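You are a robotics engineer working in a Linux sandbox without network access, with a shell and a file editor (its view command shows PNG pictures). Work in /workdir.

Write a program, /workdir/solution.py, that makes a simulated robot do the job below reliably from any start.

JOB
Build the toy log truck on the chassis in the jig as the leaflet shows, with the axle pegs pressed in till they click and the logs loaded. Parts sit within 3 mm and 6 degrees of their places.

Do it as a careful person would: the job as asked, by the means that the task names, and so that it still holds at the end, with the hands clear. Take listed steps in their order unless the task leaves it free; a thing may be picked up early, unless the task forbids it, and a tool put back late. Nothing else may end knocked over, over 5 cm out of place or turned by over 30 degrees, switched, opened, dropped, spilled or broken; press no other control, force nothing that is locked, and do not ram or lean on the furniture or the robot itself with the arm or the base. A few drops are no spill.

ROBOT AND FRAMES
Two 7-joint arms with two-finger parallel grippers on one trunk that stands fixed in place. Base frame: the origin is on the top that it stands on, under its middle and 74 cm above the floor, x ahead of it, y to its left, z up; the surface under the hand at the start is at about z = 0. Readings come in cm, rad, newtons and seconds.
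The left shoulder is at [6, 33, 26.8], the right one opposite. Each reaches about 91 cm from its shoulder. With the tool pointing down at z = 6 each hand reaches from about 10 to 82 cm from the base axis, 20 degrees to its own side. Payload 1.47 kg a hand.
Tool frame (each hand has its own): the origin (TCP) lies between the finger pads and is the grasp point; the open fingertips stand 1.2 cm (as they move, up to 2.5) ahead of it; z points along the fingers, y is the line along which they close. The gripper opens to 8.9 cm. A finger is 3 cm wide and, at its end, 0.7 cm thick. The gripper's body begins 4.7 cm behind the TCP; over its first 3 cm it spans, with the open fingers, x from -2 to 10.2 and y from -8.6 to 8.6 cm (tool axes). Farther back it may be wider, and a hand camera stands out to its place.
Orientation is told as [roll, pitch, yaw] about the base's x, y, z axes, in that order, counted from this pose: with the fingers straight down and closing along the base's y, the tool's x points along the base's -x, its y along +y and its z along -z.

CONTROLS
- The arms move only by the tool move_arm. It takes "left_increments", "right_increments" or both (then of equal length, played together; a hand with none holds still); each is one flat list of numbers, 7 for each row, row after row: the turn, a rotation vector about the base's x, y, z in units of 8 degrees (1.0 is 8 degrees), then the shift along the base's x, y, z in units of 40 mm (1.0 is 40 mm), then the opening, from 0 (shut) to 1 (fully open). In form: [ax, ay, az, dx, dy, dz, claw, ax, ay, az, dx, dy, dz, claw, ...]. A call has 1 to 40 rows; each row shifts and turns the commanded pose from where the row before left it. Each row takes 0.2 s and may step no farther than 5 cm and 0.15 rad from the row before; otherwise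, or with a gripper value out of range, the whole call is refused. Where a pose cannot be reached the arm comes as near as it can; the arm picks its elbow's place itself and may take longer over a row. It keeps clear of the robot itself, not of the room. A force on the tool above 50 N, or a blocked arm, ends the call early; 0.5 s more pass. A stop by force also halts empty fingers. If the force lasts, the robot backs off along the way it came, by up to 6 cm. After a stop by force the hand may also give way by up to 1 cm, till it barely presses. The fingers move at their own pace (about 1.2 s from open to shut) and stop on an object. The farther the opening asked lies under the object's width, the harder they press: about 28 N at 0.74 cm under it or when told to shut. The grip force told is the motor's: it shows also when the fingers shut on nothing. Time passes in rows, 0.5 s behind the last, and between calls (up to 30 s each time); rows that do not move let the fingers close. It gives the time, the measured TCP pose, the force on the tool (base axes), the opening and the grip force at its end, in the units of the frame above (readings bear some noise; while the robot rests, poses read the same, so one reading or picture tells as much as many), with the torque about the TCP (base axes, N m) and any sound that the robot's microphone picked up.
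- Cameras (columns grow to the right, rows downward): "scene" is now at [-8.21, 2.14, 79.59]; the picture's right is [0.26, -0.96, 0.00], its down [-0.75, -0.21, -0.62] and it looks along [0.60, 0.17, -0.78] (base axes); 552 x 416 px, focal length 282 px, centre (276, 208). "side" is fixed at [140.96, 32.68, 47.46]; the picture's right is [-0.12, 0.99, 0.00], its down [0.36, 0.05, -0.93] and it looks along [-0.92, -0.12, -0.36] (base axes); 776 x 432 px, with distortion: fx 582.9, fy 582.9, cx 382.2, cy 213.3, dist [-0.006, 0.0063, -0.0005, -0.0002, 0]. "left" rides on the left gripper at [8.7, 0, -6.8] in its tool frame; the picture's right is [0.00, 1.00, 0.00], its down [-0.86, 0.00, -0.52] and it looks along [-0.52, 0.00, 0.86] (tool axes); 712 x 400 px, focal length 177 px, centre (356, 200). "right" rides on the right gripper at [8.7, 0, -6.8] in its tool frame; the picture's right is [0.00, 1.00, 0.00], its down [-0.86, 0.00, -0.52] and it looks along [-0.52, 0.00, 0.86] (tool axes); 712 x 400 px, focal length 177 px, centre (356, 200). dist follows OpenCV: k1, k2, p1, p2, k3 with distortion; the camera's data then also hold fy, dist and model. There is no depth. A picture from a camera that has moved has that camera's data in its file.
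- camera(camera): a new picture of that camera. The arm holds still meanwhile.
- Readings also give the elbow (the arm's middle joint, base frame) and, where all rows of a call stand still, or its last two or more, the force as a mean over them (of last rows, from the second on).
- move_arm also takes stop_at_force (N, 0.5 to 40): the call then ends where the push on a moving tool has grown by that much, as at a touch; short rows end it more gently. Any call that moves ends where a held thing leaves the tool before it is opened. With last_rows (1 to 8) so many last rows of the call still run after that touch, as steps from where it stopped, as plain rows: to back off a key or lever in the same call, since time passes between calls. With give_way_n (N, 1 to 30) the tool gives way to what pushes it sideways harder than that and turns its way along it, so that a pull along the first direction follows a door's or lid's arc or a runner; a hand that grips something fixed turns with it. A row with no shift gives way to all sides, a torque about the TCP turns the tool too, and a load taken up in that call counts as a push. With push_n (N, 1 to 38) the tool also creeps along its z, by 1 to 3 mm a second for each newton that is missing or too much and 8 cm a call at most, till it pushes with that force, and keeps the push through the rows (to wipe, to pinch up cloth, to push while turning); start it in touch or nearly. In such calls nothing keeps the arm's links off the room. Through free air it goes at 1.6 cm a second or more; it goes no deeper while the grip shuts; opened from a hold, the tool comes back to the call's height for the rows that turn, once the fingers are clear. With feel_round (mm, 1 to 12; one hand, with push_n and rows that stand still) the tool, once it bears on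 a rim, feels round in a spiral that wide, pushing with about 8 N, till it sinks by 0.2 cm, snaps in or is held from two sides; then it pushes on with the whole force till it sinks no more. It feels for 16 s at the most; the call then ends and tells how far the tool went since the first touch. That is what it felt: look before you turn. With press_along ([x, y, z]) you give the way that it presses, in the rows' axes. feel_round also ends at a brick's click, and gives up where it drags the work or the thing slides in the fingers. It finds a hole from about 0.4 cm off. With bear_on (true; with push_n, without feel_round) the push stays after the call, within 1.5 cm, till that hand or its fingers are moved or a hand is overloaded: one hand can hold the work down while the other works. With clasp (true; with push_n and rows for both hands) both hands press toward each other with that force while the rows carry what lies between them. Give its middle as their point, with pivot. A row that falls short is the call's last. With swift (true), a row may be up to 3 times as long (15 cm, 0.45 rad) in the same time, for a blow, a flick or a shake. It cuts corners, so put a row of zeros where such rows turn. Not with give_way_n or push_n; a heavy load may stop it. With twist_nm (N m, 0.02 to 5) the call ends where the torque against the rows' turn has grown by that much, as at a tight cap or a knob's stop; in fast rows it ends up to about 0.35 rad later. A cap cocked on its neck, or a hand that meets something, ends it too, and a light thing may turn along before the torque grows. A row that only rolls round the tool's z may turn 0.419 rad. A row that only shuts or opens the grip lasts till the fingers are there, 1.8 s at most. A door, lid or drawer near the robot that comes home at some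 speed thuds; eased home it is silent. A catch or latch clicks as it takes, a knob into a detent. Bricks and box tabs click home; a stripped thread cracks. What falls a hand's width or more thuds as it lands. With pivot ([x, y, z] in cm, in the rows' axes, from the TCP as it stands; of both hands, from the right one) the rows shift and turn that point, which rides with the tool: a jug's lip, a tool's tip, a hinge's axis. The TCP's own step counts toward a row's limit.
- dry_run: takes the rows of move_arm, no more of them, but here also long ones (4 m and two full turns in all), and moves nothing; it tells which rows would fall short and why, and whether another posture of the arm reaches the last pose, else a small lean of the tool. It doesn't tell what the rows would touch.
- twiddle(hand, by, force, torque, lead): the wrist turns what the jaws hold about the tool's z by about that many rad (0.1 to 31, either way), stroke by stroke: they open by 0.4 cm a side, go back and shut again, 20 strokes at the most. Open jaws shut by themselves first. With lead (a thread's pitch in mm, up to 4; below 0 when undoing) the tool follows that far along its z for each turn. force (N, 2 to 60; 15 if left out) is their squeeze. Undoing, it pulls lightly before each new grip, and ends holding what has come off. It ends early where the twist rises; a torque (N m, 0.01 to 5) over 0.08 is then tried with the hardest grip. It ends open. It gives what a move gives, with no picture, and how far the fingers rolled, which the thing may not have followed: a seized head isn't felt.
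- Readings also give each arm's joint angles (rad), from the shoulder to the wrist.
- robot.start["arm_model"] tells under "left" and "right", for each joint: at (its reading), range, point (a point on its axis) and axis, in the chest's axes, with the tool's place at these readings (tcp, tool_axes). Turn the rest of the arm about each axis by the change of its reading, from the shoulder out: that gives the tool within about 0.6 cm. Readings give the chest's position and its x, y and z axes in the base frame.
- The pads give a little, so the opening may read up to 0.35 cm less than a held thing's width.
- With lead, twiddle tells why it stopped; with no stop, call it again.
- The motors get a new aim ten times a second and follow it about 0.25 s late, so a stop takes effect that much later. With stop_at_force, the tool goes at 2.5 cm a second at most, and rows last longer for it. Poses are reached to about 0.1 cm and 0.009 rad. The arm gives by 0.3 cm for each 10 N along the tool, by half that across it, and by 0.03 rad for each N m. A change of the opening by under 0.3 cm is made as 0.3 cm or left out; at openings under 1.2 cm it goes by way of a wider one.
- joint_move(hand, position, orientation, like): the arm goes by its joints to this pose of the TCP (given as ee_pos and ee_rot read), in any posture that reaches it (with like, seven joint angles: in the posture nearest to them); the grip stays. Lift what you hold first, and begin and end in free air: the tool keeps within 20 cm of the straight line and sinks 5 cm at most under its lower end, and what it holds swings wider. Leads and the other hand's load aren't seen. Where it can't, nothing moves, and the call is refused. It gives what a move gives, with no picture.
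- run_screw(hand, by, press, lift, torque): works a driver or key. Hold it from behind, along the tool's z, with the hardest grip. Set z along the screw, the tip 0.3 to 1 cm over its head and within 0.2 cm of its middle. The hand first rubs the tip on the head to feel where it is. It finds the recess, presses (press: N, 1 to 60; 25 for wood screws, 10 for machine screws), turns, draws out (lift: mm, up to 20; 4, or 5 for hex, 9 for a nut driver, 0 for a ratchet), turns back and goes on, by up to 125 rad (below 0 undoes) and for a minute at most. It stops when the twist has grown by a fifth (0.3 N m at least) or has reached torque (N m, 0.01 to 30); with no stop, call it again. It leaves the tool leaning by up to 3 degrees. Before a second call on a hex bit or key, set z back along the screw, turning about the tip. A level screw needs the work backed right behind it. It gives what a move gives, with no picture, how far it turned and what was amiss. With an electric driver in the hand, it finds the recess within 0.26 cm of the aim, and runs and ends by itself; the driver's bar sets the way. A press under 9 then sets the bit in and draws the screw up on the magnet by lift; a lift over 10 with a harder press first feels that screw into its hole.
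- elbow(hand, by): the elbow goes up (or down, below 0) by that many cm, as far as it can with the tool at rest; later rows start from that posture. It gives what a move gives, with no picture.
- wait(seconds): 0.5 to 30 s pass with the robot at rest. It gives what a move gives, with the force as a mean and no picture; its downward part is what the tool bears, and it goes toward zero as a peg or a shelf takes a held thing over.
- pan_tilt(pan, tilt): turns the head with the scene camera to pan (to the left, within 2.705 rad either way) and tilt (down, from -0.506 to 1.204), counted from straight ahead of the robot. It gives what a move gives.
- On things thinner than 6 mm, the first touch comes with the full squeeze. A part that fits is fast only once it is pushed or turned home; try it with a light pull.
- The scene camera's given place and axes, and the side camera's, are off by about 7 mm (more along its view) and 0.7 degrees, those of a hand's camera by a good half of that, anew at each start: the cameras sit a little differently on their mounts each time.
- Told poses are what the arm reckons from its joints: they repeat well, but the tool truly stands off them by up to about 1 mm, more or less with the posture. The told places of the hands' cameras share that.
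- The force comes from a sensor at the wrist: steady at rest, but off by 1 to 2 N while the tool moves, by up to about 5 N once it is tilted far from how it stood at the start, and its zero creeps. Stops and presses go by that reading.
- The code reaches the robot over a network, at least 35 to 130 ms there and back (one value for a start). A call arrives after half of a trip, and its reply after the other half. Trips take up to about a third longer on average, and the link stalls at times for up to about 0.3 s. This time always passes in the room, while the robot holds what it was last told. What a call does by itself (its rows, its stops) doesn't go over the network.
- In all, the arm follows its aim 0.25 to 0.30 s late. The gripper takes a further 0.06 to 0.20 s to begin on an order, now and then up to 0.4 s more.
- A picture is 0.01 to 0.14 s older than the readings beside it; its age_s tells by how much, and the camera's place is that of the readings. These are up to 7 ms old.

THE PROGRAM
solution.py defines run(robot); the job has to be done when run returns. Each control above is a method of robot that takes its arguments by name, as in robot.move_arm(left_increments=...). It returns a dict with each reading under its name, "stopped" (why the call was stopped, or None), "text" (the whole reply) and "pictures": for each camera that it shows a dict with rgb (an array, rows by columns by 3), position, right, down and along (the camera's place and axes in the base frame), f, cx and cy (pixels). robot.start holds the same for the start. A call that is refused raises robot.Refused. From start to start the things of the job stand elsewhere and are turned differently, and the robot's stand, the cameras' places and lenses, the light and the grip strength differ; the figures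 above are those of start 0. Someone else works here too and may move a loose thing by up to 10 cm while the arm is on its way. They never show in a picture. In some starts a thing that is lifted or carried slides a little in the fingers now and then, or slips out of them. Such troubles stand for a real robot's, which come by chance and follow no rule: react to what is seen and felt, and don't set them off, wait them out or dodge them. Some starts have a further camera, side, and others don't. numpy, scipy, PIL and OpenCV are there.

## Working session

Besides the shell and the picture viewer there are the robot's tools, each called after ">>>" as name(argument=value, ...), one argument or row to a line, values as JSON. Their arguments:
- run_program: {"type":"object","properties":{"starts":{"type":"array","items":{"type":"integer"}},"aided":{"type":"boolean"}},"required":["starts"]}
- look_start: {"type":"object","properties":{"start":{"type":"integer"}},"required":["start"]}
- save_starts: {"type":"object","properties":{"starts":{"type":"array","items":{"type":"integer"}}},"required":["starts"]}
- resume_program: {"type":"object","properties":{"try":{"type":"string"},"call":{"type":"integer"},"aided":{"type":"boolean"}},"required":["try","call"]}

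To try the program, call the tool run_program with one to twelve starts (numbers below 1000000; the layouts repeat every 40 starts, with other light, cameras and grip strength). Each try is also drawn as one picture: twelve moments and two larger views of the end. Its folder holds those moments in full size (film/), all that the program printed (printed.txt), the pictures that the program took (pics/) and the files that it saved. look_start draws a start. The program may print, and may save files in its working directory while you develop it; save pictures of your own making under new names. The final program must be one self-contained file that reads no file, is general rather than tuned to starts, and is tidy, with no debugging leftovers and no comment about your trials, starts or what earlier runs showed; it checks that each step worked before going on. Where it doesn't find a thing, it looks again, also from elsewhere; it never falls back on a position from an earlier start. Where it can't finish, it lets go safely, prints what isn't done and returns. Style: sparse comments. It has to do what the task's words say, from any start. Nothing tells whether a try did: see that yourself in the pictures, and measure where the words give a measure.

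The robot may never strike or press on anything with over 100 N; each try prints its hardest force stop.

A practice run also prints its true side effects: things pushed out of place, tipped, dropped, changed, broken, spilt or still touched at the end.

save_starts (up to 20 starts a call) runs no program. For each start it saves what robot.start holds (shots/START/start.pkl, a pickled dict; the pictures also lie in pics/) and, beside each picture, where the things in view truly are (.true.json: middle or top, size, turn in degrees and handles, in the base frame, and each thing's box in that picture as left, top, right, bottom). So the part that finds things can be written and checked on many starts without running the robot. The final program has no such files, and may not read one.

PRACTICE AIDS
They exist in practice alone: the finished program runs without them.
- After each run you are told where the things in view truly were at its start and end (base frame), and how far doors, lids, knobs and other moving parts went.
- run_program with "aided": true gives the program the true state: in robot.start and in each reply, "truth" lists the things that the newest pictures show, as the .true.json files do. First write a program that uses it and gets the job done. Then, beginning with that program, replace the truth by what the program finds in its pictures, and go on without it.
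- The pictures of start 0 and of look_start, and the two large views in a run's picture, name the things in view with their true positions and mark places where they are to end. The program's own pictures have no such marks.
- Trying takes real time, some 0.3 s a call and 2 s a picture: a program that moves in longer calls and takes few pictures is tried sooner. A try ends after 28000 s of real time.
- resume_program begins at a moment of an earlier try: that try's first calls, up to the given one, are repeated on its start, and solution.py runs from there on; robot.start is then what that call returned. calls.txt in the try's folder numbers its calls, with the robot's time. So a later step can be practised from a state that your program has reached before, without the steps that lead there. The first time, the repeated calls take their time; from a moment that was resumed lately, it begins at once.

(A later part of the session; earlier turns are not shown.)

```bash
cd /workdir && cat mk.sh tmp/mkfinal.py tmp/ed.py && cat dev/z_pegs0.py dev/z_pegs.py 2>/dev/null; ls dev tmp | head -150
```

```text
#!/bin/sh
cd /workdir; cat dev/[a-h]_*.py dev/${1:-z_debug}.py > solution.py; python3 -c "import ast;ast.parse(open('/workdir/solution.py').read())"
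import glob, re
s = ''.join(open(f).read() for f in sorted(glob.glob('/workdir/dev/[a-h]_*.py')))
def sub(a, b, n=1):
    global s
    assert s.count(a) == n, (a, s.count(a))
    s = s.replace(a, b)

# notes
sub("            for T, support in fits: self.note('askew', part, T, start, support, view)\n", '')
sub('''
    def note(self, *args):
        pass
''', '', 2)
s = re.sub(r'(?m)^ *self\.note\(.*\n', '', s)
assert 'note(' not in s

# spacing
s = re.sub(r'\n{4,}', '\n\n\n', s)
sub('\n\ndef rough_jig', '\n\n# ---------------------------------------------------------------- finding things\n\ndef rough_jig')
s = re.sub(r'\n+(# -{20})', r'\n\n\n\1', s)

# long lines
sub('''        costs[(down > 0.15 * ahead) | (down < -0.8 * ahead) | (arm.strain(tools)[0] > 0.96) | arm.cramped(tools)] = np.inf
''', '''        costs[(down > 0.15 * ahead) | (down < -0.8 * ahead)] = np.inf
        costs[(arm.strain(tools)[0] > 0.96) | arm.cramped(tools)] = np.inf
''')
sub('''        starts = [(pivot @ pose(turn=about(Z, turn)) @ inv(pivot) @ part.pose, abs(turn) / 10 + 4 * (room == LEAST_ROOM))
                  for turn in ((-30, -15, 15, 30) if room == ROOM_TO_TURN else (0,))]
''', '''        turns, extra = (-30, -15, 15, 30) if room == ROOM_TO_TURN else (0,), 4 * (room == LEAST_ROOM)
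        starts = [(pivot @ pose(turn=about(Z, turn)) @ inv(pivot) @ part.pose, abs(turn) / 10 + extra)
                  for turn in turns]
''')
sub('''            start = self.see(part, start, [view], belief(0.06, 1) if part.astray else belief((0.01, 0.01, 0.2), 0.2, start))[0]
''', '''            prior = belief(0.06, 1) if part.astray else belief((0.01, 0.01, 0.2), 0.2, start)
            start = self.see(part, start, [view], prior)[0]
''')
sub('''            view, turn = self.look(), offset(arm.pose @ self.held, start)
            fits = [self.see(part, nudged(start, share * turn), [view], belief((0.6, 0.6, 0.15), (3, 3, 6)), (8, 5, 3, 1.5))
                    for share in (0, 0.33, 0.67, 1)]
            self.held = inv(view.tool) @ max(fits, key=lambda fit: fit[1])[0]
''', '''            view, turn = self.look(), offset(arm.pose @ self.held, start)
            prior = belief((0.6, 0.6, 0.15), (3, 3, 6))
            fits = [self.see(part, nudged(start, share * turn), [view], prior, (8, 5, 3, 1.5))
                    for share in (0, 0.33, 0.67, 1)]
            self.held = inv(view.tool) @ max(fits, key=lambda found: found[1])[0]
''')
sub('''                grip = length % 3 == 0 and cheapest([self.station(part, [(shifted(part.pose, shift), 0)], ROOM_TO_TAKE)],
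                                                    grips(part.kind)[3], 100)
''', '''                end = [(shifted(part.pose, shift), 0)]
                grip = length % 3 == 0 and cheapest([self.station(part, end, ROOM_TO_TAKE)], grips(part.kind)[3], 100)
''')

# a part that is in the fingers already needs no check against them
sub('''    """The tool poses that the grips lead to at the poses where a part is taken or left."""

    def __init__(self, arm, kind, options, held, widths, solids, room, lying=None):
        self.kind, self.held, self.widths, self.room, self.lying = kind, held, widths, room, lying
''', '''    """The tool poses that the grips lead to at the poses where a part is taken or left."""

    def __init__(self, arm, kind, options, held, widths, solids, room, lying=None, in_hand=False):
        self.kind, self.held, self.widths, self.room = kind, held, widths, room
        self.lying, self.in_hand = lying, in_hand
''')
sub('spare >= 0 and len(self.held) > 1 and', 'spare >= 0 and not self.in_hand and')
sub('''                          self.obstacles(), ROOM_TO_LEAVE)
''', '''                          self.obstacles(), ROOM_TO_LEAVE, in_hand=True)
''')

# local names that hide functions
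sub('''    near, far = -o / d - size / np.abs(d), -o / d + size / np.abs(d)
    t = near.max(1)
    return np.where((t < far.min(1)) & (t > 0), t, np.inf), -np.eye(3)[near.argmax(1)] * np.sign(d)
''', '''    enter, leave = -o / d - size / np.abs(d), -o / d + size / np.abs(d)
    t = enter.max(1)
    return np.where((t < leave.min(1)) & (t > 0), t, np.inf), -np.eye(3)[enter.argmax(1)] * np.sign(d)
''')
sub('''        near = np.flatnonzero(to @ to - (ways @ to) ** 2 < size @ size)
        if len(near):
            t, n = (hit_cone if round_ else hit_box)(-to @ T[:3, :3], rays[near] @ T[:3, :3], size)
            first = t < depth[near]
            near = near[first]
            depth[near], paint[near], normal[near] = t[first], own, n[first] @ T[:3, :3].T
''', '''        hits = np.flatnonzero(to @ to - (ways @ to) ** 2 < size @ size)
        if len(hits):
            t, n = (hit_cone if round_ else hit_box)(-to @ T[:3, :3], rays[hits] @ T[:3, :3], size)
            first = t < depth[hits]
            hits = hits[first]
            depth[hits], paint[hits], normal[hits] = t[first], own, n[first] @ T[:3, :3].T
''')
sub('''        near, close, wide = tone(colours[1::2]) - tone(colours[::2])
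        keep = (norm(near, axis=1) > 0.13) & (far[2:4].min(0) > depth - 0.15)
        keep &= ((unit(near) * unit(close)).sum(1) > 0.7) & (norm(close, axis=1) > 0.5 * norm(near, axis=1))
''', '''        contrast, close, wide = tone(colours[1::2]) - tone(colours[::2])
        keep = (norm(contrast, axis=1) > 0.13) & (far[2:4].min(0) > depth - 0.15)
        keep &= (dot(unit(contrast), unit(close)) > 0.7) & (norm(close, axis=1) > 0.5 * norm(contrast, axis=1))
''')
sub('contrasts = [near]', 'contrasts = [contrast]')
sub('np.where((unit(near) * unit(wide)).sum(1)[keep] > 0.7', 'np.where(dot(unit(contrast), unit(wide))[keep] > 0.7')
sub('''        near = ((self.centre + self.span + limit > points.min(0))
                & (self.centre - self.span - limit < points.max(0))).all(1)
''', '''        by = ((self.centre + self.span + limit > points.min(0))
              & (self.centre - self.span - limit < points.max(0))).all(1)
''')
sub('zip(self.round[near], self.turn[near], self.centre[near], self.size[near])',
    'zip(self.round[by], self.turn[by], self.centre[by], self.size[by])')

s = '''"""Builds the toy log truck: wheels, axle pegs, cab, stakes and logs, in the leaflet's order.

The jig and the parts are found by fitting models of them to the camera's pictures. The left hand does the
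building and checks each step by sight, feel or sound. After a setback it takes stock of the bench and goes on.
"""
''' + s + '''

def run(robot):
    job = Job(robot)
    try:
        job.build()
    finally:
        job.finish()
'''
open('/workdir/fin/solution.py', 'w').write(s)
def sub(f,a,b,n=1):
    f='/workdir/dev/'+f;s=open(f).read();assert s.count(a)==n,(f,a,s.count(a));open(f,'w').write(s.replace(a,b))
def swap(f,a,b,new):
    f='/workdir/dev/'+f;s=open(f).read();assert s.count(a)==1,(a,s.count(a));i=s.index(a);j=s.index(b,i) if b else len(s);open(f,'w').write(s[:i]+new+s[j:])


import pickle, time, traceback, os
np.set_printoptions(precision=2, suppress=True, linewidth=200)
class Logger:
    def __init__(s, robot):
        s.robot=robot; s.start=robot.start; s.Refused=robot.Refused; s.n=-1;s.f=open('log.pkl','wb');s.add(('start',{},s.pack(robot.start))); s.truth=robot.start.get('truth'); s.t=0
        s.out=open('notes.txt','w')
    def pack(s,r):
        r=dict(r)
        if r.get('pictures'): r['pictures']={k:{**v,'rgb':cv2.imencode('.png',np.array(v['rgb']))[1]} for k,v in r['pictures'].items()}
        return r
    def say(s,*a): print(f'[{s.n} {s.t:.0f}s]',*a,file=s.out,flush=True)
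    def __getattr__(s,name):
        def call(**k):
            try: r=getattr(s.robot,name)(**k)
            except s.Refused as e:
                s.add((name,k,{'refused':str(e)})); s.say('REFUSED',name,e); raise
            s.add((name,k,s.pack(r))); s.t=r.get('t',s.t)
            if r.get('truth'): s.truth=r['truth']
            if name!='camera':
                extra=[l for l in r['text'].split('\n') if l and not l.startswith(('left_','right_','chest','head pan','t:','left joints','stopped in row'))]
                extra=[l for l in extra if not l.startswith(('stops so far','right joints'))]
                if extra: s.say('TEXT',name,*extra)
                if r.get('stopped') and 'as much as was asked' not in r['stopped']: s.say('STOP',r['stopped'])
            return r
        return call
    def add(s,e): s.n+=1;pickle.dump(e,s.f);s.f.flush()
class Debug(Job):
    def note(s,tag,part,T,ref,value,view):
        r=s.robot;a=s.arm
        if T is None: return r.say(tag,f'{value:.2f}')
        d=offset(T,ref)
        if r.truth and part and view is not None:
            m=apply(T,skin(part.kind)[2]);own=[(apply(inv(s.jig),t['centre'])-m,t['tilt'],t['yaw']) for t in r.truth if part.kind in t['name'].replace('log truck','') and 'centre' in t]
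            if own: e,tilt,yaw=min(own,key=lambda o:norm(o[0]));tag+=f' <{e[0]:.2f} {e[1]:.2f} {e[2]:.2f} t{tilt:.0f} y{yaw-45:.0f}>'
        r.say(tag,part.kind if part else '-',d[:3],np.degrees(d[3:]).round(1),f'{value:.2f}',*(['F',a.force.round(1),'w',a.width] if view is None else ['jig',offset(inv(s.jig)@a.frame,np.eye(4))[:3],f'{view.support:.2f}']))
    def take(s,part,plan):
        start,grip,width=part.pose,plan.approach,plan.width;T=start@grip;st,bd,tw=s.arm.strain(T);pt=apply(inv(grip),plan.pinch)
        s.robot.say('TAKE',part.kind,start[:3,3],f'px {pt[0]:.2f} depth {finger_reach(width)-pt[2]:.2f} head {np.degrees(np.arctan2(T[1,0],T[0,0])):.0f} lean {np.degrees(np.arcsin(T[2,0])):.0f} roll {np.degrees(np.arcsin(T[2,1])):.0f} st {st:.2f} bend {bd:.2f} tw {np.degrees(tw):.0f} cost {plan.cost:.1f} w {width} room {plan.room}')
        super().take(part,plan)
    def calibrate(s,views):
        ok=super().calibrate(views)
        s.robot.say('JIG',s.jig[:3,3].round(2).tolist(),np.degrees(rotvec(s.jig)),'cam',s.arm.camera[:3,3],np.array([v.support for v in views]))
        return ok
    def overview(s):
        v=super().overview();s.robot.say('OVERVIEW',np.array([x.support for x in v]));return v
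_aims=aims; ERR=[]
def aims(kind,goal):
    a=_aims(kind,goal)
    if kind!='peg' or not ERR: return a
    e=ERR.pop(0);SAY[0]('AIMERR',e);return [x+(e[0],0,e[1]) for x in a]
SAY=[]
class Pegs(Debug):
    def missing(s): return [m for m in super().missing() if m<8]
def run(robot):
    k=int(abs(robot.start['left_ee_pos'][0])*100)%3
    pass
    r=Logger(robot); t0=time.time()
    try:
        job=Pegs(r);SAY.append(r.say)
        job.stand.note=lambda tag,p,T,ref,v,view:r.say(tag,T[:3,3],np.degrees(rotvec(T)),f'{v:.2f}')
        job.build()
        job.finish()
        r.say('END',job.missing(),job.jig[:3,3].round(2).tolist(),np.degrees(rotvec(job.jig)))
    except Exception: r.say(traceback.format_exc());print(traceback.format_exc()[-200:])
    finally:
        import resource;r.say('real',round(time.time()-t0),'MB',resource.getrusage(0).ru_maxrss//1000)


import pickle, time, traceback, os
np.set_printoptions(precision=2, suppress=True, linewidth=200)
class Logger:
    def __init__(s, robot):
        s.robot=robot; s.start=robot.start; s.Refused=robot.Refused; s.n=-1;s.f=open('log.pkl','wb');s.add(('start',{},s.pack(robot.start))); s.truth=robot.start.get('truth'); s.t=0
        s.out=open('notes.txt','w')
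    def pack(s,r):
        r=dict(r)
        if r.get('pictures'): r['pictures']={k:{**v,'rgb':cv2.imencode('.png',np.array(v['rgb']))[1]} for k,v in r['pictures'].items()}
        return r
    def say(s,*a): print(f'[{s.n} {s.t:.0f}s]',*a,file=s.out,flush=True)
    def __getattr__(s,name):
        def call(**k):
            try: r=getattr(s.robot,name)(**k)
            except s.Refused as e:
                s.add((name,k,{'refused':str(e)})); s.say('REFUSED',name,e); raise
            s.add((name,k,s.pack(r))); s.t=r.get('t',s.t)
            if r.get('truth'): s.truth=r['truth']
            if name!='camera':
                extra=[l for l in r['text'].split('\n') if l and not l.startswith(('left_','right_','chest','head pan','t:','left joints','stopped in row'))]
                extra=[l for l in extra if not l.startswith(('stops so far','right joints'))]
                if extra: s.say('TEXT',name,*extra)
                if r.get('stopped') and 'as much as was asked' not in r['stopped']: s.say('STOP',r['stopped'])
            return r
        return call
    def add(s,e): s.n+=1;pickle.dump(e,s.f);s.f.flush()
class Debug(Job):
    def note(s,tag,part,T,ref,value,view):
        r=s.robot;a=s.arm
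        if T is None: return r.say(tag,f'{value:.2f}')
        d=offset(T,ref)
        if r.truth and part and view is not None:
            m=apply(T,skin(part.kind)[2]);own=[(apply(inv(s.jig),t['centre'])-m,t['tilt'],t['yaw']) for t in r.truth if part.kind in t['name'].replace('log truck','') and 'centre' in t]
            if own: e,tilt,yaw=min(own,key=lambda o:norm(o[0]));tag+=f' <{e[0]:.2f} {e[1]:.2f} {e[2]:.2f} t{tilt:.0f} y{yaw-45:.0f}>'
        r.say(tag,part.kind if part else '-',d[:3],np.degrees(d[3:]).round(1),f'{value:.2f}',*(['F',a.force.round(1),'w',a.width] if view is None else ['jig',offset(inv(s.jig)@a.frame,np.eye(4))[:3],f'{view.support:.2f}']))
    def take(s,part,plan):
        start,grip,width=part.pose,plan.approach,plan.width;T=start@grip;st,bd,tw=s.arm.strain(T);pt=apply(inv(grip),plan.pinch)
        s.robot.say('TAKE',part.kind,start[:3,3],f'px {pt[0]:.2f} depth {finger_reach(width)-pt[2]:.2f} head {np.degrees(np.arctan2(T[1,0],T[0,0])):.0f} lean {np.degrees(np.arcsin(T[2,0])):.0f} roll {np.degrees(np.arcsin(T[2,1])):.0f} st {st:.2f} bend {bd:.2f} tw {np.degrees(tw):.0f} cost {plan.cost:.1f} w {width} room {plan.room}')
        super().take(part,plan)
    def calibrate(s,views):
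        ok=super().calibrate(views)
        s.robot.say('JIG',s.jig[:3,3].round(2).tolist(),np.degrees(rotvec(s.jig)),'cam',s.arm.camera[:3,3],np.array([v.support for v in views]))
        return ok
    def overview(s):
        v=super().overview();s.robot.say('OVERVIEW',np.array([x.support for x in v]));return v
_aims=aims; ERR=[]
def aims(kind,goal):
    a=_aims(kind,goal)
    if kind!='peg' or not ERR: return a
    e=ERR.pop(0);SAY[0]('AIMERR',e);return [x+(e[0],0,e[1]) for x in a]
SAY=[]
class Pegs(Debug):
    def missing(s): return [m for m in super().missing() if m<8]
def run(robot):
    k=int(abs(robot.start['left_ee_pos'][0])*100)%3
    ERR.extend([[(0,.2),(.15,.1),(0,.25),(-.15,.1)],[(.12,.22),(0,-.25),(-.1,.17),(0,-.2)],[(0,.15),(-.2,0),(0,.18),(.2,0)]][k])
    r=Logger(robot); t0=time.time()
    try:
        job=Pegs(r);SAY.append(r.say)
        job.stand.note=lambda tag,p,T,ref,v,view:r.say(tag,T[:3,3],np.degrees(rotvec(T)),f'{v:.2f}')
        job.build()
        job.finish()
        r.say('END',job.missing(),job.jig[:3,3].round(2).tolist(),np.degrees(rotvec(job.jig)))
    except Exception: r.say(traceback.format_exc());print(traceback.format_exc()[-200:])
    finally:
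        import resource;r.say('real',round(time.time()-t0),'MB',resource.getrusage(0).ru_maxrss//1000)
dev:
a_geom.py
b_model.py
c_vision.py
d_find.py
e_arm.py
exp0.py
f_plan.py
g_cell.py
g_stand.py
h_job.py
kin0.py
z_cab.py
z_debug.py
z_drop.py
z_exp.py
z_pegs.py
z_pegs0.py

tmp:
a.py
a1.py
a2.py
a3.py
a4.py
a5.py
a6.py
a7.py
a8.py
a9.py
absent.py
absent2.py
b.py
b1.py
b2a.out
b2b.out
b3.py
b4.py
b_1.txt
b_2.txt
b_cab.txt
b_log.txt
b_peg.txt
b_stake.txt
b_wheel.txt
ba.py
bl_a.txt
bl_b.txt
blind.py
blind2.py
blind3.py
board.png
c.py
c1.py
c2.py
c3.py
c4.py
c5.py
c6.py
c7.py
c8.py
c9.py
cabs.py
cal3.pkl
calls.py
case.py
cases.py
d.py
dbg_head.py
dev008
dev009
dev010
dev015
dev016
dev021
dev023
dev024
dev031
e.py
e1.py
ed.py
ev.sh
ev1.py
exp_tail.py
f.png
f.py
fake.py
final.py
find2.out
g.png
g.py
h1.py
h2.py
h3.py
h4.py
held.py
held2.py
held_023_start201.pkl
held_024_start221.pkl
held_030_start209.pkl
joints.py
leaf.png
leaf.py
lib.py
lk.py
looks.py
m1.py
m2.pkl
m2.py
m3.py
m4.py
m5.py
m6.py
m7.py
m8.py
mkfinal.py
n.sh
o.png
o1
o2
ortho.py
ov.pkl
p229.py
p229b.py
p245.py
p245b.py
pegstat.py
pegstat2.py
pfit.py
probe.py
q.py
q1.py
q2.py
replay.py
s1.png
s2.png
sd.py
sd1.py
sd2.py
sd3.py
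sd4.py
sdc.pkl
show.py
st0.py
st1.py
st2.py
st3.py
st4.py
stand.pkl
sv.py
```

```bash
cd /workdir && cat dev/g_cell.py dev/e_arm.py
```

```text
# ---------------------------------------------------------------- the bench as the robot knows it

# The leaflet stands behind the board.
BEHIND = box('table', (-45, -22), (-24, 24), (0, 24))
# Places (TCP, heading, lean) from which the hand camera takes in the board.
OVERVIEW = [((2, 4, 27), -90, 25), ((3, 0, 17), -15, 25), ((2, -4, 15), -80, -12),
            ((4, 2, 16), -165, 0), ((0, -12, 18), -90, 35)]
ELSEWHERE = [(12, -28), (-10, -32), (16, 0), (10, 30), (-12, 34), (0, -50), (0, 50)]
TALLEST = 7.0


def layer(height):
    return box('table', (-99, 99), (-99, 99), (0, height))


def faint(kind, T):
    """Whether it is a log on the truck, where it stands out little from the wood round it."""
    return kind == 'log' and T[2, 3] > DECK


class Part:
    def __init__(self, kind, T):
        self.kind, self.pose = kind, T
        self.step, self.lost_at, self.locked, self.searches = None, None, False, 0

    @property
    def middle(self):
        return apply(self.pose, skin(self.kind)[2])

    @property
    def astray(self):
        """Whether it lies neither in a holder nor on the truck."""
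        return self.pose is not None and self.step is None and not in_holder(self.kind, self.pose)

    def lose(self):
        if self.pose is not None:
            self.lost_at, self.pose, self.step = self.middle, None, None


class Cell:
    """The arm, its camera, and where the jig and the parts are."""

    def __init__(self, robot):
        self.robot = robot
        self.arm = Arm(robot, 'left')
        self.parts = [Part(kind, T) for kind, places in HOLDERS.items() for T in places] + [Part('cab', None)]
        self.jig, self.surveyed, self.jolted, self.white = np.eye(4), False, False, 255.0
        self.load, self.held, self.pinch, self.width, self.askew = None, None, None, 0.0, 0.0

    def part_solids(self, without=None):
        return [s for p in self.parts if p.pose is not None and p is not without and p is not self.load
                for s in placed(SHAPES[p.kind], p.pose)]

    def taken(self, kind, T):
        return any(p.kind == kind and p.pose is not None and near(kind, p.pose, T, 1, 20) for p in self.parts)

    def obstacles(self, without=None):
        return JIG + BEHIND + self.part_solids(without)

    def scenery(self, view, without=None):
        """All that a view should show besides the jig and one part."""
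        solids = self.part_solids(without) + placed(gripper(view.width), view.tool)
        if self.load and self.load is not without:
            solids += placed(SHAPES[self.load.kind], view.tool @ self.held)
        return solids

    def snap(self):
        view = View(self.robot.camera(camera=self.arm.hand)['pictures'][self.arm.hand])
        view.told, view.width = self.arm.told, self.arm.width
        return self.locate_view(view, self.jig)

    def locate_view(self, view, jig):
        view.tool = inv(jig) @ view.told
        view.eye, view.white = view.tool @ self.arm.camera, self.white
        return view

    def fit_jig(self, view, prior, reaches):
        return fit(LANDMARKS, np.eye(4), [(view, FITTINGS + self.scenery(view))], prior, reaches, spacing=3.5)

    def look(self):
        """Takes a picture and trims the arm's frame by what it shows of the jig."""
        view = self.snap()
        error, view.support = self.fit_jig(view, belief(0.04, 0.07), (2, 1.5))
        self.arm.frame = self.jig @ error
        return self.locate_view(view, self.arm.frame)

    def see(self, part, T, views, prior, reaches=(4, 2, 1.5)):
        scenes = [(view, JIG + self.scenery(view, part)) for view in views]
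        return fit(SHAPES[part.kind], T, scenes, prior, reaches, 1.5, faint(part.kind, T))

    def calibrate(self, views):
        """Finds the jig's pose and the camera's seat on the hand from several views."""
        arm, seat = self.arm, self.arm.camera
        self.surveyed = self.jolted = False
        for reaches in ((8, 4, 2), (2, 1.5)):
            sights = []
            for view in views:
                error, view.support = self.fit_jig(self.locate_view(view, self.jig), belief(1, 2), reaches)
                if view.support > 0.3:
                    sights.append((view.told, inv(view.eye) @ error))
            if len(sights) < 3:
                raise Setback('the jig does not look as it should')

            def misfit(x):
                jig, camera = nudged(self.jig, x[:6]), nudged(seat, x[6:])
                errors = [offset(told @ camera @ seen, jig) / np.repeat([0.03, 0.002], 3) for told, seen in sights]
                return np.concatenate(errors + [x[6:] / np.repeat([0.6, 0.012], 3)])
            best = least_squares(misfit, np.zeros(12), loss='soft_l1', f_scale=2.0, x_scale='jac')
            self.note('misfit', None, None, None, np.median(np.abs(best.fun)), None)
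            if np.median(np.abs(best.fun)) > 3:
                raise Setback('the views of the jig disagree')
            self.jig, arm.camera = nudged(self.jig, best.x[:6]), nudged(seat, best.x[6:])
        arm.frame, self.surveyed = self.jig, True
        return [self.locate_view(view, self.jig) for view in views]

    def survey(self, rough):
        """Finds the jig from close by, given its rough pose."""
        arm = self.arm
        self.jig = arm.frame = rough
        place, heading, lean = OVERVIEW[0]
        arm.swing(pose(place + 6 * Z, hand_axes(heading, lean)))
        self.travel(pose(place, hand_axes(heading, lean)))
        view = self.snap()
        self.white = view.white = white_level(view)
        error, support = self.fit_jig(view, belief(2, 3), (14, 8, 4, 2))
        if support < 0.3:
            raise Setback('the jig does not look as it should')
        self.jig = arm.frame = self.jig @ error
        return self.overview()

    def overview(self):
        """Views of the whole board. They fix the jig's pose, at first and again if it may have slid."""
        views = []
        for place, heading, lean in OVERVIEW:
            self.travel(pose(place, hand_axes(heading, lean)))
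            views.append(self.look())
        steady = self.surveyed and not self.jolted and np.median([view.support for view in views]) > 0.7
        return views if steady else self.calibrate(views)

    def look_at(self, place):
        """Views of a place from three sides, as far as the arm can get there."""
        arm, views, room = self.arm, [], Room(self.obstacles())
        arm.opening = FULL_WIDTH
        heading = heading_of(arm.from_shoulder(place))
        turns = [hand_axes(heading, lean) for lean in (0, 20, 35, 50)]
        eyes = [place * (1, 1, 0) + about(Z, heading + side) @ (radius, 0, height)
                for side in range(0, 360, 30) for radius in (6, 11, 17) for height in (20, 26, 34)]
        tools = np.array([pose(eye - turn @ arm.camera[:3, 3], turn) for eye in eyes for turn in turns])
        cameras = tools @ arm.camera
        sights = place - cameras[:, :3, 3]
        right, down, ahead = (sights[:, None] @ cameras[:, :3, :3])[:, 0].T
        costs = awkwardness(arm, tools) / 3 + (norm(sights, axis=1) / 22) ** 2 + (right / ahead) ** 2
        costs[(down > 0.15 * ahead) | (down < -0.8 * ahead) | (arm.strain(tools)[0] > 0.96) | arm.cramped(tools)] = np.inf
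        while len(views) < 3 and np.isfinite(costs.min()):
            best = costs.argmin()
            costs[best] = np.inf
            if room.spare(hand_points(FULL_WIDTH) + hand_points(2.0), [shifted(tools[best], -3 * Z)], 0) >= 0:
                self.travel(tools[best])
                views.append(self.look())
                costs += 4 * np.exp(-(angle(sights, sights[best]) / 25) ** 2)
        return views

    def evidence(self, part, views):
        return [Evidence(view, JIG + self.scenery(view, part), part.kind) for view in views]

    def recognise(self, part, place, views, evidence, hints=()):
        """The best supported pose of a part near a place."""
        kind, room = part.kind, Room(JIG + self.part_solids(part))
        seats = HOLDERS.get(kind, []) + [goal for own, goal in STEPS if own == kind]
        guesses = [T for T in seats if norm(T[:2, 3] - place[:2]) < 4 and not self.taken(kind, T)]
        guesses += [*hints, *likely_poses(evidence, kind, place, room)[:40 if kind == 'cab' else 8]]
        best, most = None, 0.0
        for T in guesses:
            T, support = self.see(part, T, views, belief(1, 15), (10, 8, 5, 3, 1.5) if kind == 'cab' else (5, 3, 1.5))
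            support *= np.clip(cover(evidence, kind, T[None])[0] / 0.12, 0, 1)
            seated = any(near(kind, T, seat, 3.6 if kind == 'peg' else 1.2, 25) for seat in seats)
            resting = -0.4 < room.gaps(apply(T, part_points(kind))).min() < 0.7
            support *= not self.taken(kind, T) and (seated or resting)
            if support > most:
                best, most = T, support
            if most > 0.8:
                break
        return best, most

    def search(self, part, views, xs, ys):
        """Takes a closer look at whatever resembles the part in some views."""
        kind, evidence = part.kind, self.evidence(part, views)
        places = likely_places(evidence, kind, xs, ys, 3) if views else []
        leads = [(*self.recognise(part, place, views, evidence), place) for place in places]
        for T, support, place in sorted(leads, key=lambda lead: -lead[1]):
            place, hints = (apply(T, skin(kind)[2]), [T]) if support > 0.45 else (place, [])
            close = self.look_at(place)
            if len(close) > 1:
                T, support = self.recognise(part, place, close, self.evidence(part, close), hints)
                self.note('found', part, T, np.eye(4), support, close[0])
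                if support > 0.62 or support > 0.5 and (kind == 'cab' or faint(kind, T)):
                    part.pose = T
                    return True
        return False

    def find(self, part, views):
        if part.lost_at is not None:
            x, y, _ = part.lost_at
            if self.search(part, self.look_at(part.lost_at), (max(x - 9, -22), x + 9), (y - 9, y + 9)):
                return True
        if self.search(part, views, (-22, 26), (-42, 42)):
            return True
        for x, y in ELSEWHERE:
            if self.search(part, self.look_at(np.array([x, y, 2.0])), (x - 20, min(x + 20, 26)), (y - 20, y + 20)):
                return True
        part.searches += 1
        return False

    def is_there(self, part, views):
        """Whether the part is where it is thought to be, by these views or else by closer ones."""
        return part.locked or self.bear_out(part, views) or self.bear_out(part, self.look_at(part.middle) or views)

    def bear_out(self, part, views):
        """Whether the views agree with the part's pose, as far as they can show it."""
        solids = placed(SHAPES[part.kind], part.pose)
        if sum(len(Edges(view, solids, JIG + self.scenery(view, part), 1).weight) for view in views) < 15:
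            return True
        seen, support = self.see(part, part.pose, views, belief(0.15, 1 if part.kind == 'log' else 3), (3, 2, 1.5))
        self.note('stock' if len(views) > 1 else 'done', part, seen, part.pose, support, views[0])
        enough = 0.34 if faint(part.kind, part.pose) and len(views) > 1 else 0.45
        return support > enough and near(part.kind, seen, part.pose, PLAY[part.kind], 6)

    def holding(self):
        return self.arm.squeeze > 5 and -0.45 < self.arm.width - self.width < 0.45 + self.askew

    def check_grip(self):
        if self.load and not self.holding():
            part, self.load = self.load, None
            part.pose = self.arm.pose @ self.held
            part.lose()
            raise Setback(f'the {part.kind} slipped out of the fingers')

    def go(self, path, pace=4.0, touch=None):
        """Follows the poses; only with `touch` may the move end early, which it then tells."""
        through = self.arm.move(path, pace, touch)
        self.check_grip()
        if not through and not touch:
            raise Setback('the hand was stopped on its way')
        return through

    def travel(self, target, rise=None):
        """Goes up, across and down to a pose, high enough to stay clear of everything."""
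        arm = self.arm
        start = arm.target if rise is None else shifted(arm.target, rise)
        room = Room(self.obstacles() + layer(TALLEST))
        widths = {arm.width} if self.load else {arm.width, arm.opening}
        groups = [(points, need + 1.0) for width in widths for points, need in hand_points(round(width, 1))]
        if self.load:
            groups.insert(0, (apply(self.held, part_points(self.load.kind)), 0.8))
        for height in max(start[2, 3], target[2, 3]) + np.arange(0, 25, 1.5):
            ends = arm.raised(start, height), arm.raised(target, height)
            path = [ends[0]] + [arm.within_reach(T) for T in arm.between(*ends)]
            fine = [T for p, q in zip(path, path[1:]) for T in (p, nudged(p, offset(q, p) / 2))] + path[-1:]
            if room.spare(groups, fine[1:-1], 0.0) >= 0:
                break
        if self.load and all(part.pose is not None for part in self.parts):
            path = self.lowered(fine, groups, start[2, 3], target[2, 3])
        self.go([start] + path, 2.6 if self.load else 4.0)
        if arm.crooked(1.4 if self.load else 0.7):
            self.straighten()
        left = (arm.target - target)[:3, 3]
        if norm(left) > 0.01:
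            self.go([shifted(target, left * min(0.5 / norm(left), 1)), target])

    def lowered(self, path, groups, first, last):
        """A path between two heights, let down where there is room, so that a part that slips does not fall far."""
        solids = self.obstacles() + layer(BOARD + 2)
        for part in self.parts:
            if part.astray and part is not self.load:
                # A loose part may have been moved since it was seen.
                solids += turned('table', [(0, 15), (TALLEST, 15)], pose(part.middle * (1, 1, 0)))
        room, places = Room(solids), np.array(path)[:, :3, 3]
        drops = np.zeros(len(path))
        for i, T in enumerate(path):
            floor = first if i == 0 else last if T is path[-1] else min(first, last)
            for drop in np.arange(0.75, T[2, 3] - floor + 0.01, 0.75):
                if room.spare(groups, [shifted(T, -drop * Z)], 0.0) < 0:
                    break
                drops[i] = drop
        drops = (drops + np.maximum(norm(places[:, None] - places, axis=-1) - 2.5, 0)).min(1)
        return [shifted(T, -drop * Z) for T, drop in zip(path, drops)]

    def straighten(self):
        """Brings the elbow back up, since it wanders as the hand goes to and fro."""
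        arm = self.arm
        above = shifted(arm.target, Z * np.interp(arm.target[2, 3], (0, 12, 22, 27), (17, 5, 5, 0)))
        if arm.strain(above)[0] < 0.95:
            self.go([above])
            with contextlib.suppress(self.robot.Refused):
                arm.swing(above)
            self.check_grip()

    def note(self, *args):
        pass


# ---------------------------------------------------------------- the arm

DOWN = np.diag([-1.0, 1.0, -1.0])
FULL_WIDTH = 8.88


class Arm:
    """One arm. Its poses are given in `frame`, which is the jig's once that is known."""

    def __init__(self, robot, hand):
        start, model = robot.start, robot.start['arm_model'][hand]
        joints = np.array(model['point'])
        wrist = np.array(model['tool_axes']) @ (model['tcp'] - joints[5])
        self.robot, self.hand, self.frame = robot, hand, np.eye(4)
        self.shoulder = start['chest position'] + joints[1] @ np.array(start['chest axes'])
        self.side = np.sign(self.shoulder[1])
        self.upper, self.fore = norm(joints[3] - joints[1]), norm(joints[5] - joints[3])
        self.kink = np.radians(angle(model['axis'][4], joints[3] - joints[5]))
        self.crank, self.length = norm(wrist[:2]), wrist[2]
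        self.longest, self.dead_ends = 0.985, []
        self.read(start)
        self.aim, self.opening = self.told, FULL_WIDTH
        self.camera = inv(self.told) @ View(start['pictures'][hand]).eye

    def read(self, reply):
        def own(name):
            return reply[f'{self.hand}_{name}']
        self.told = pose(own('ee_pos'), Rotation.from_euler('xyz', own('ee_rot')).as_matrix() @ DOWN)
        self.force = np.array(own('force')) @ self.frame[:3, :3]
        self.width, self.squeeze, self.joints = own('width'), own('grasp_force'), own('joint angles')
        self.clicked = any(sound in str(reply.get('heard')) for sound in ('snap', 'click'))
        fell_short = any('out of reach' in name for name in reply)
        if fell_short and self.strain(self.pose)[0] > 0.96:
            self.longest = min(self.longest, self.strain(self.pose)[0] - 0.005)
        elif fell_short:
            self.dead_ends.append(self.pose)
        self.stopped = reply['stopped'] or fell_short
        if self.stopped:
            self.aim = self.told

    @property
    def pose(self):
        return inv(self.frame) @ self.told

    @property
    def target(self):
        return inv(self.frame) @ self.aim

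    def from_shoulder(self, place):
        return place - apply(inv(self.frame), self.shoulder)

    def posture(self, place, axis):
        """With the elbow up: the arm's stretch, the wrist's bend, and the tool's x when the wrist isn't twisted."""
        to = self.from_shoulder(place - self.length * axis)
        level = unit(to * (1, 1, 0))
        reach = norm(to - self.crank * square_to(axis, to), axis=-1)
        ahead = unit(to - self.crank * square_to(axis, level))
        up = square_to(ahead, Z)
        cosine = (self.fore ** 2 + reach ** 2 - self.upper ** 2) / (2 * self.fore * reach)
        dip = self.kink + np.arccos(np.clip(cosine, -1, 1))
        forearm = ahead * np.cos(dip)[..., None] - up * np.sin(dip)[..., None]
        bend = np.arctan2(-dot(axis, up), dot(axis, ahead)) - dip + 0.3 * np.abs(dot(axis, np.cross(up, ahead)))
        return reach / (self.upper + self.fore), bend, square_to(axis, forearm + 0.25 * level)

    def strain(self, T):
        stretch, bend, straight = self.posture(T[..., :3, 3], T[..., :3, 2])
        return stretch, bend, np.arctan2(-dot(straight, T[..., :3, 1]), dot(straight, T[..., :3, 0]))

    def cramped(self, T):
        """Whether the hand or the wrist is so near the shoulder, or behind it, that the arm may meet itself."""
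        ends = np.array([self.from_shoulder(T[..., :3, 3] - back * T[..., :3, 2]) for back in (0, self.length)])
        return ((norm(ends[..., :2], axis=-1) < 22) | (ends @ self.frame[0, :3] < 0)).any(0)

    def within_reach(self, T):
        """The pose, drawn toward the shoulder as far as is needed to leave the arm some slack."""
        inward = -0.5 * unit(self.from_shoulder(T[:3, 3]) * (1, 1, 0))
        for _ in range(30):
            if self.strain(T)[0] < self.longest - 0.012:
                break
            T = shifted(T, inward)
        return T

    def raised(self, T, height):
        return self.within_reach(shifted(T, Z * max(height - T[2, 3], 0)))

    def crooked(self, by):
        """Whether the upper arm has rolled by so much, or the wrist has turned over."""
        return abs(self.joints[2]) > by or abs(self.joints[4]) > 2 or self.joints[5] < 0

    def between(self, a, b):
        """Poses from a to b along which the wrist keeps off its end stops."""
        first, last = self.strain(a)[2], self.strain(b)[2]
        turn = abs(last - first) + np.radians(angle(a[:3, 2], b[:3, 2]))
        count = int(max(norm(b[:3, 3] - a[:3, 3]) / 3.8, turn / 0.13)) + 1
        path = []
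        for s in np.arange(1, count + 1) / count:
            place, axis = a[:3, 3] + s * (b - a)[:3, 3], unit(a[:3, 2] + s * (b - a)[:3, 2])
            x = rot(axis * (first + s * (last - first))) @ self.posture(place, axis)[2]
            path.append(pose(place, np.column_stack([x, np.cross(axis, x), axis])))
        return path

    def rows(self, path, pace):
        rows, here = [], self.aim
        for T in path:
            step = offset(self.frame @ T, here)
            if rows and norm(step) < 1e-3:
                continue
            count = int(max(norm(step[:3]) / pace, norm(step[3:]) / min(0.145, pace / 8))) + 1
            rows += [[*step[3:] / count / np.radians(8), *step[:3] / count / 4, self.opening / FULL_WIDTH]] * count
            here = self.frame @ T
        return np.array(rows), here

    def play(self, rows, **options):
        for first in range(0, len(rows), 40):
            increments = {f'{self.hand}_increments': np.ravel(rows[first:first + 40]).tolist()}
            self.read(self.robot.move_arm(**increments, **options))
            if self.stopped:
                return False
        return True

    def move(self, path, pace=4.0, touch=None):
        """Follows the poses; tells whether it got to the end without a stop."""
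        rows, self.aim = self.rows(path, pace)
        return self.play(rows, **({'stop_at_force': touch} if touch else {}))

    def grip(self, opening):
        self.opening = float(np.clip(opening, 0, FULL_WIDTH))
        self.play(np.array([[0, 0, 0, 0, 0, 0, self.opening / FULL_WIDTH]]))

    def settle(self, T, within, turns=2):
        """Moves the aim till the measured place is that of T, within so much along each axis."""
        for _ in range(turns):
            error = offset(T, self.pose)[:3]
            if (np.abs(error) < within).all():
                break
            self.move([shifted(self.target, np.clip(0.8 * error, -0.3, 0.3))])

    def park(self):
        """Goes up and out to its own side."""
        up = self.raised(self.target, 38)
        place = apply(inv(self.frame), [*self.shoulder[:2] + (26, 14 * self.side), 40])
        self.move([up, pose(place, up[:3, :3])])

    def swing(self, T, wrist=None):
        """Goes by the joints to a pose, with the elbow up and the last three joints near `wrist`."""
        aim = self.frame @ T
        x, y, _ = aim[:3, 3] - self.length * aim[:3, 2] - self.shoulder
        turn = Rotation.from_matrix(aim[:3, :3] @ DOWN).as_euler('xyz')
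        like = np.r_[-self.side * np.arctan2(y, x), 0, 0, 1.5, wrist or (0, 1.5, -self.side * self.strain(T)[2])]
        reply = self.robot.joint_move(hand=self.hand, position=aim[:3, 3].tolist(), orientation=turn.tolist(),
                                      like=like.tolist())
        self.aim = aim
        self.read(reply)
```

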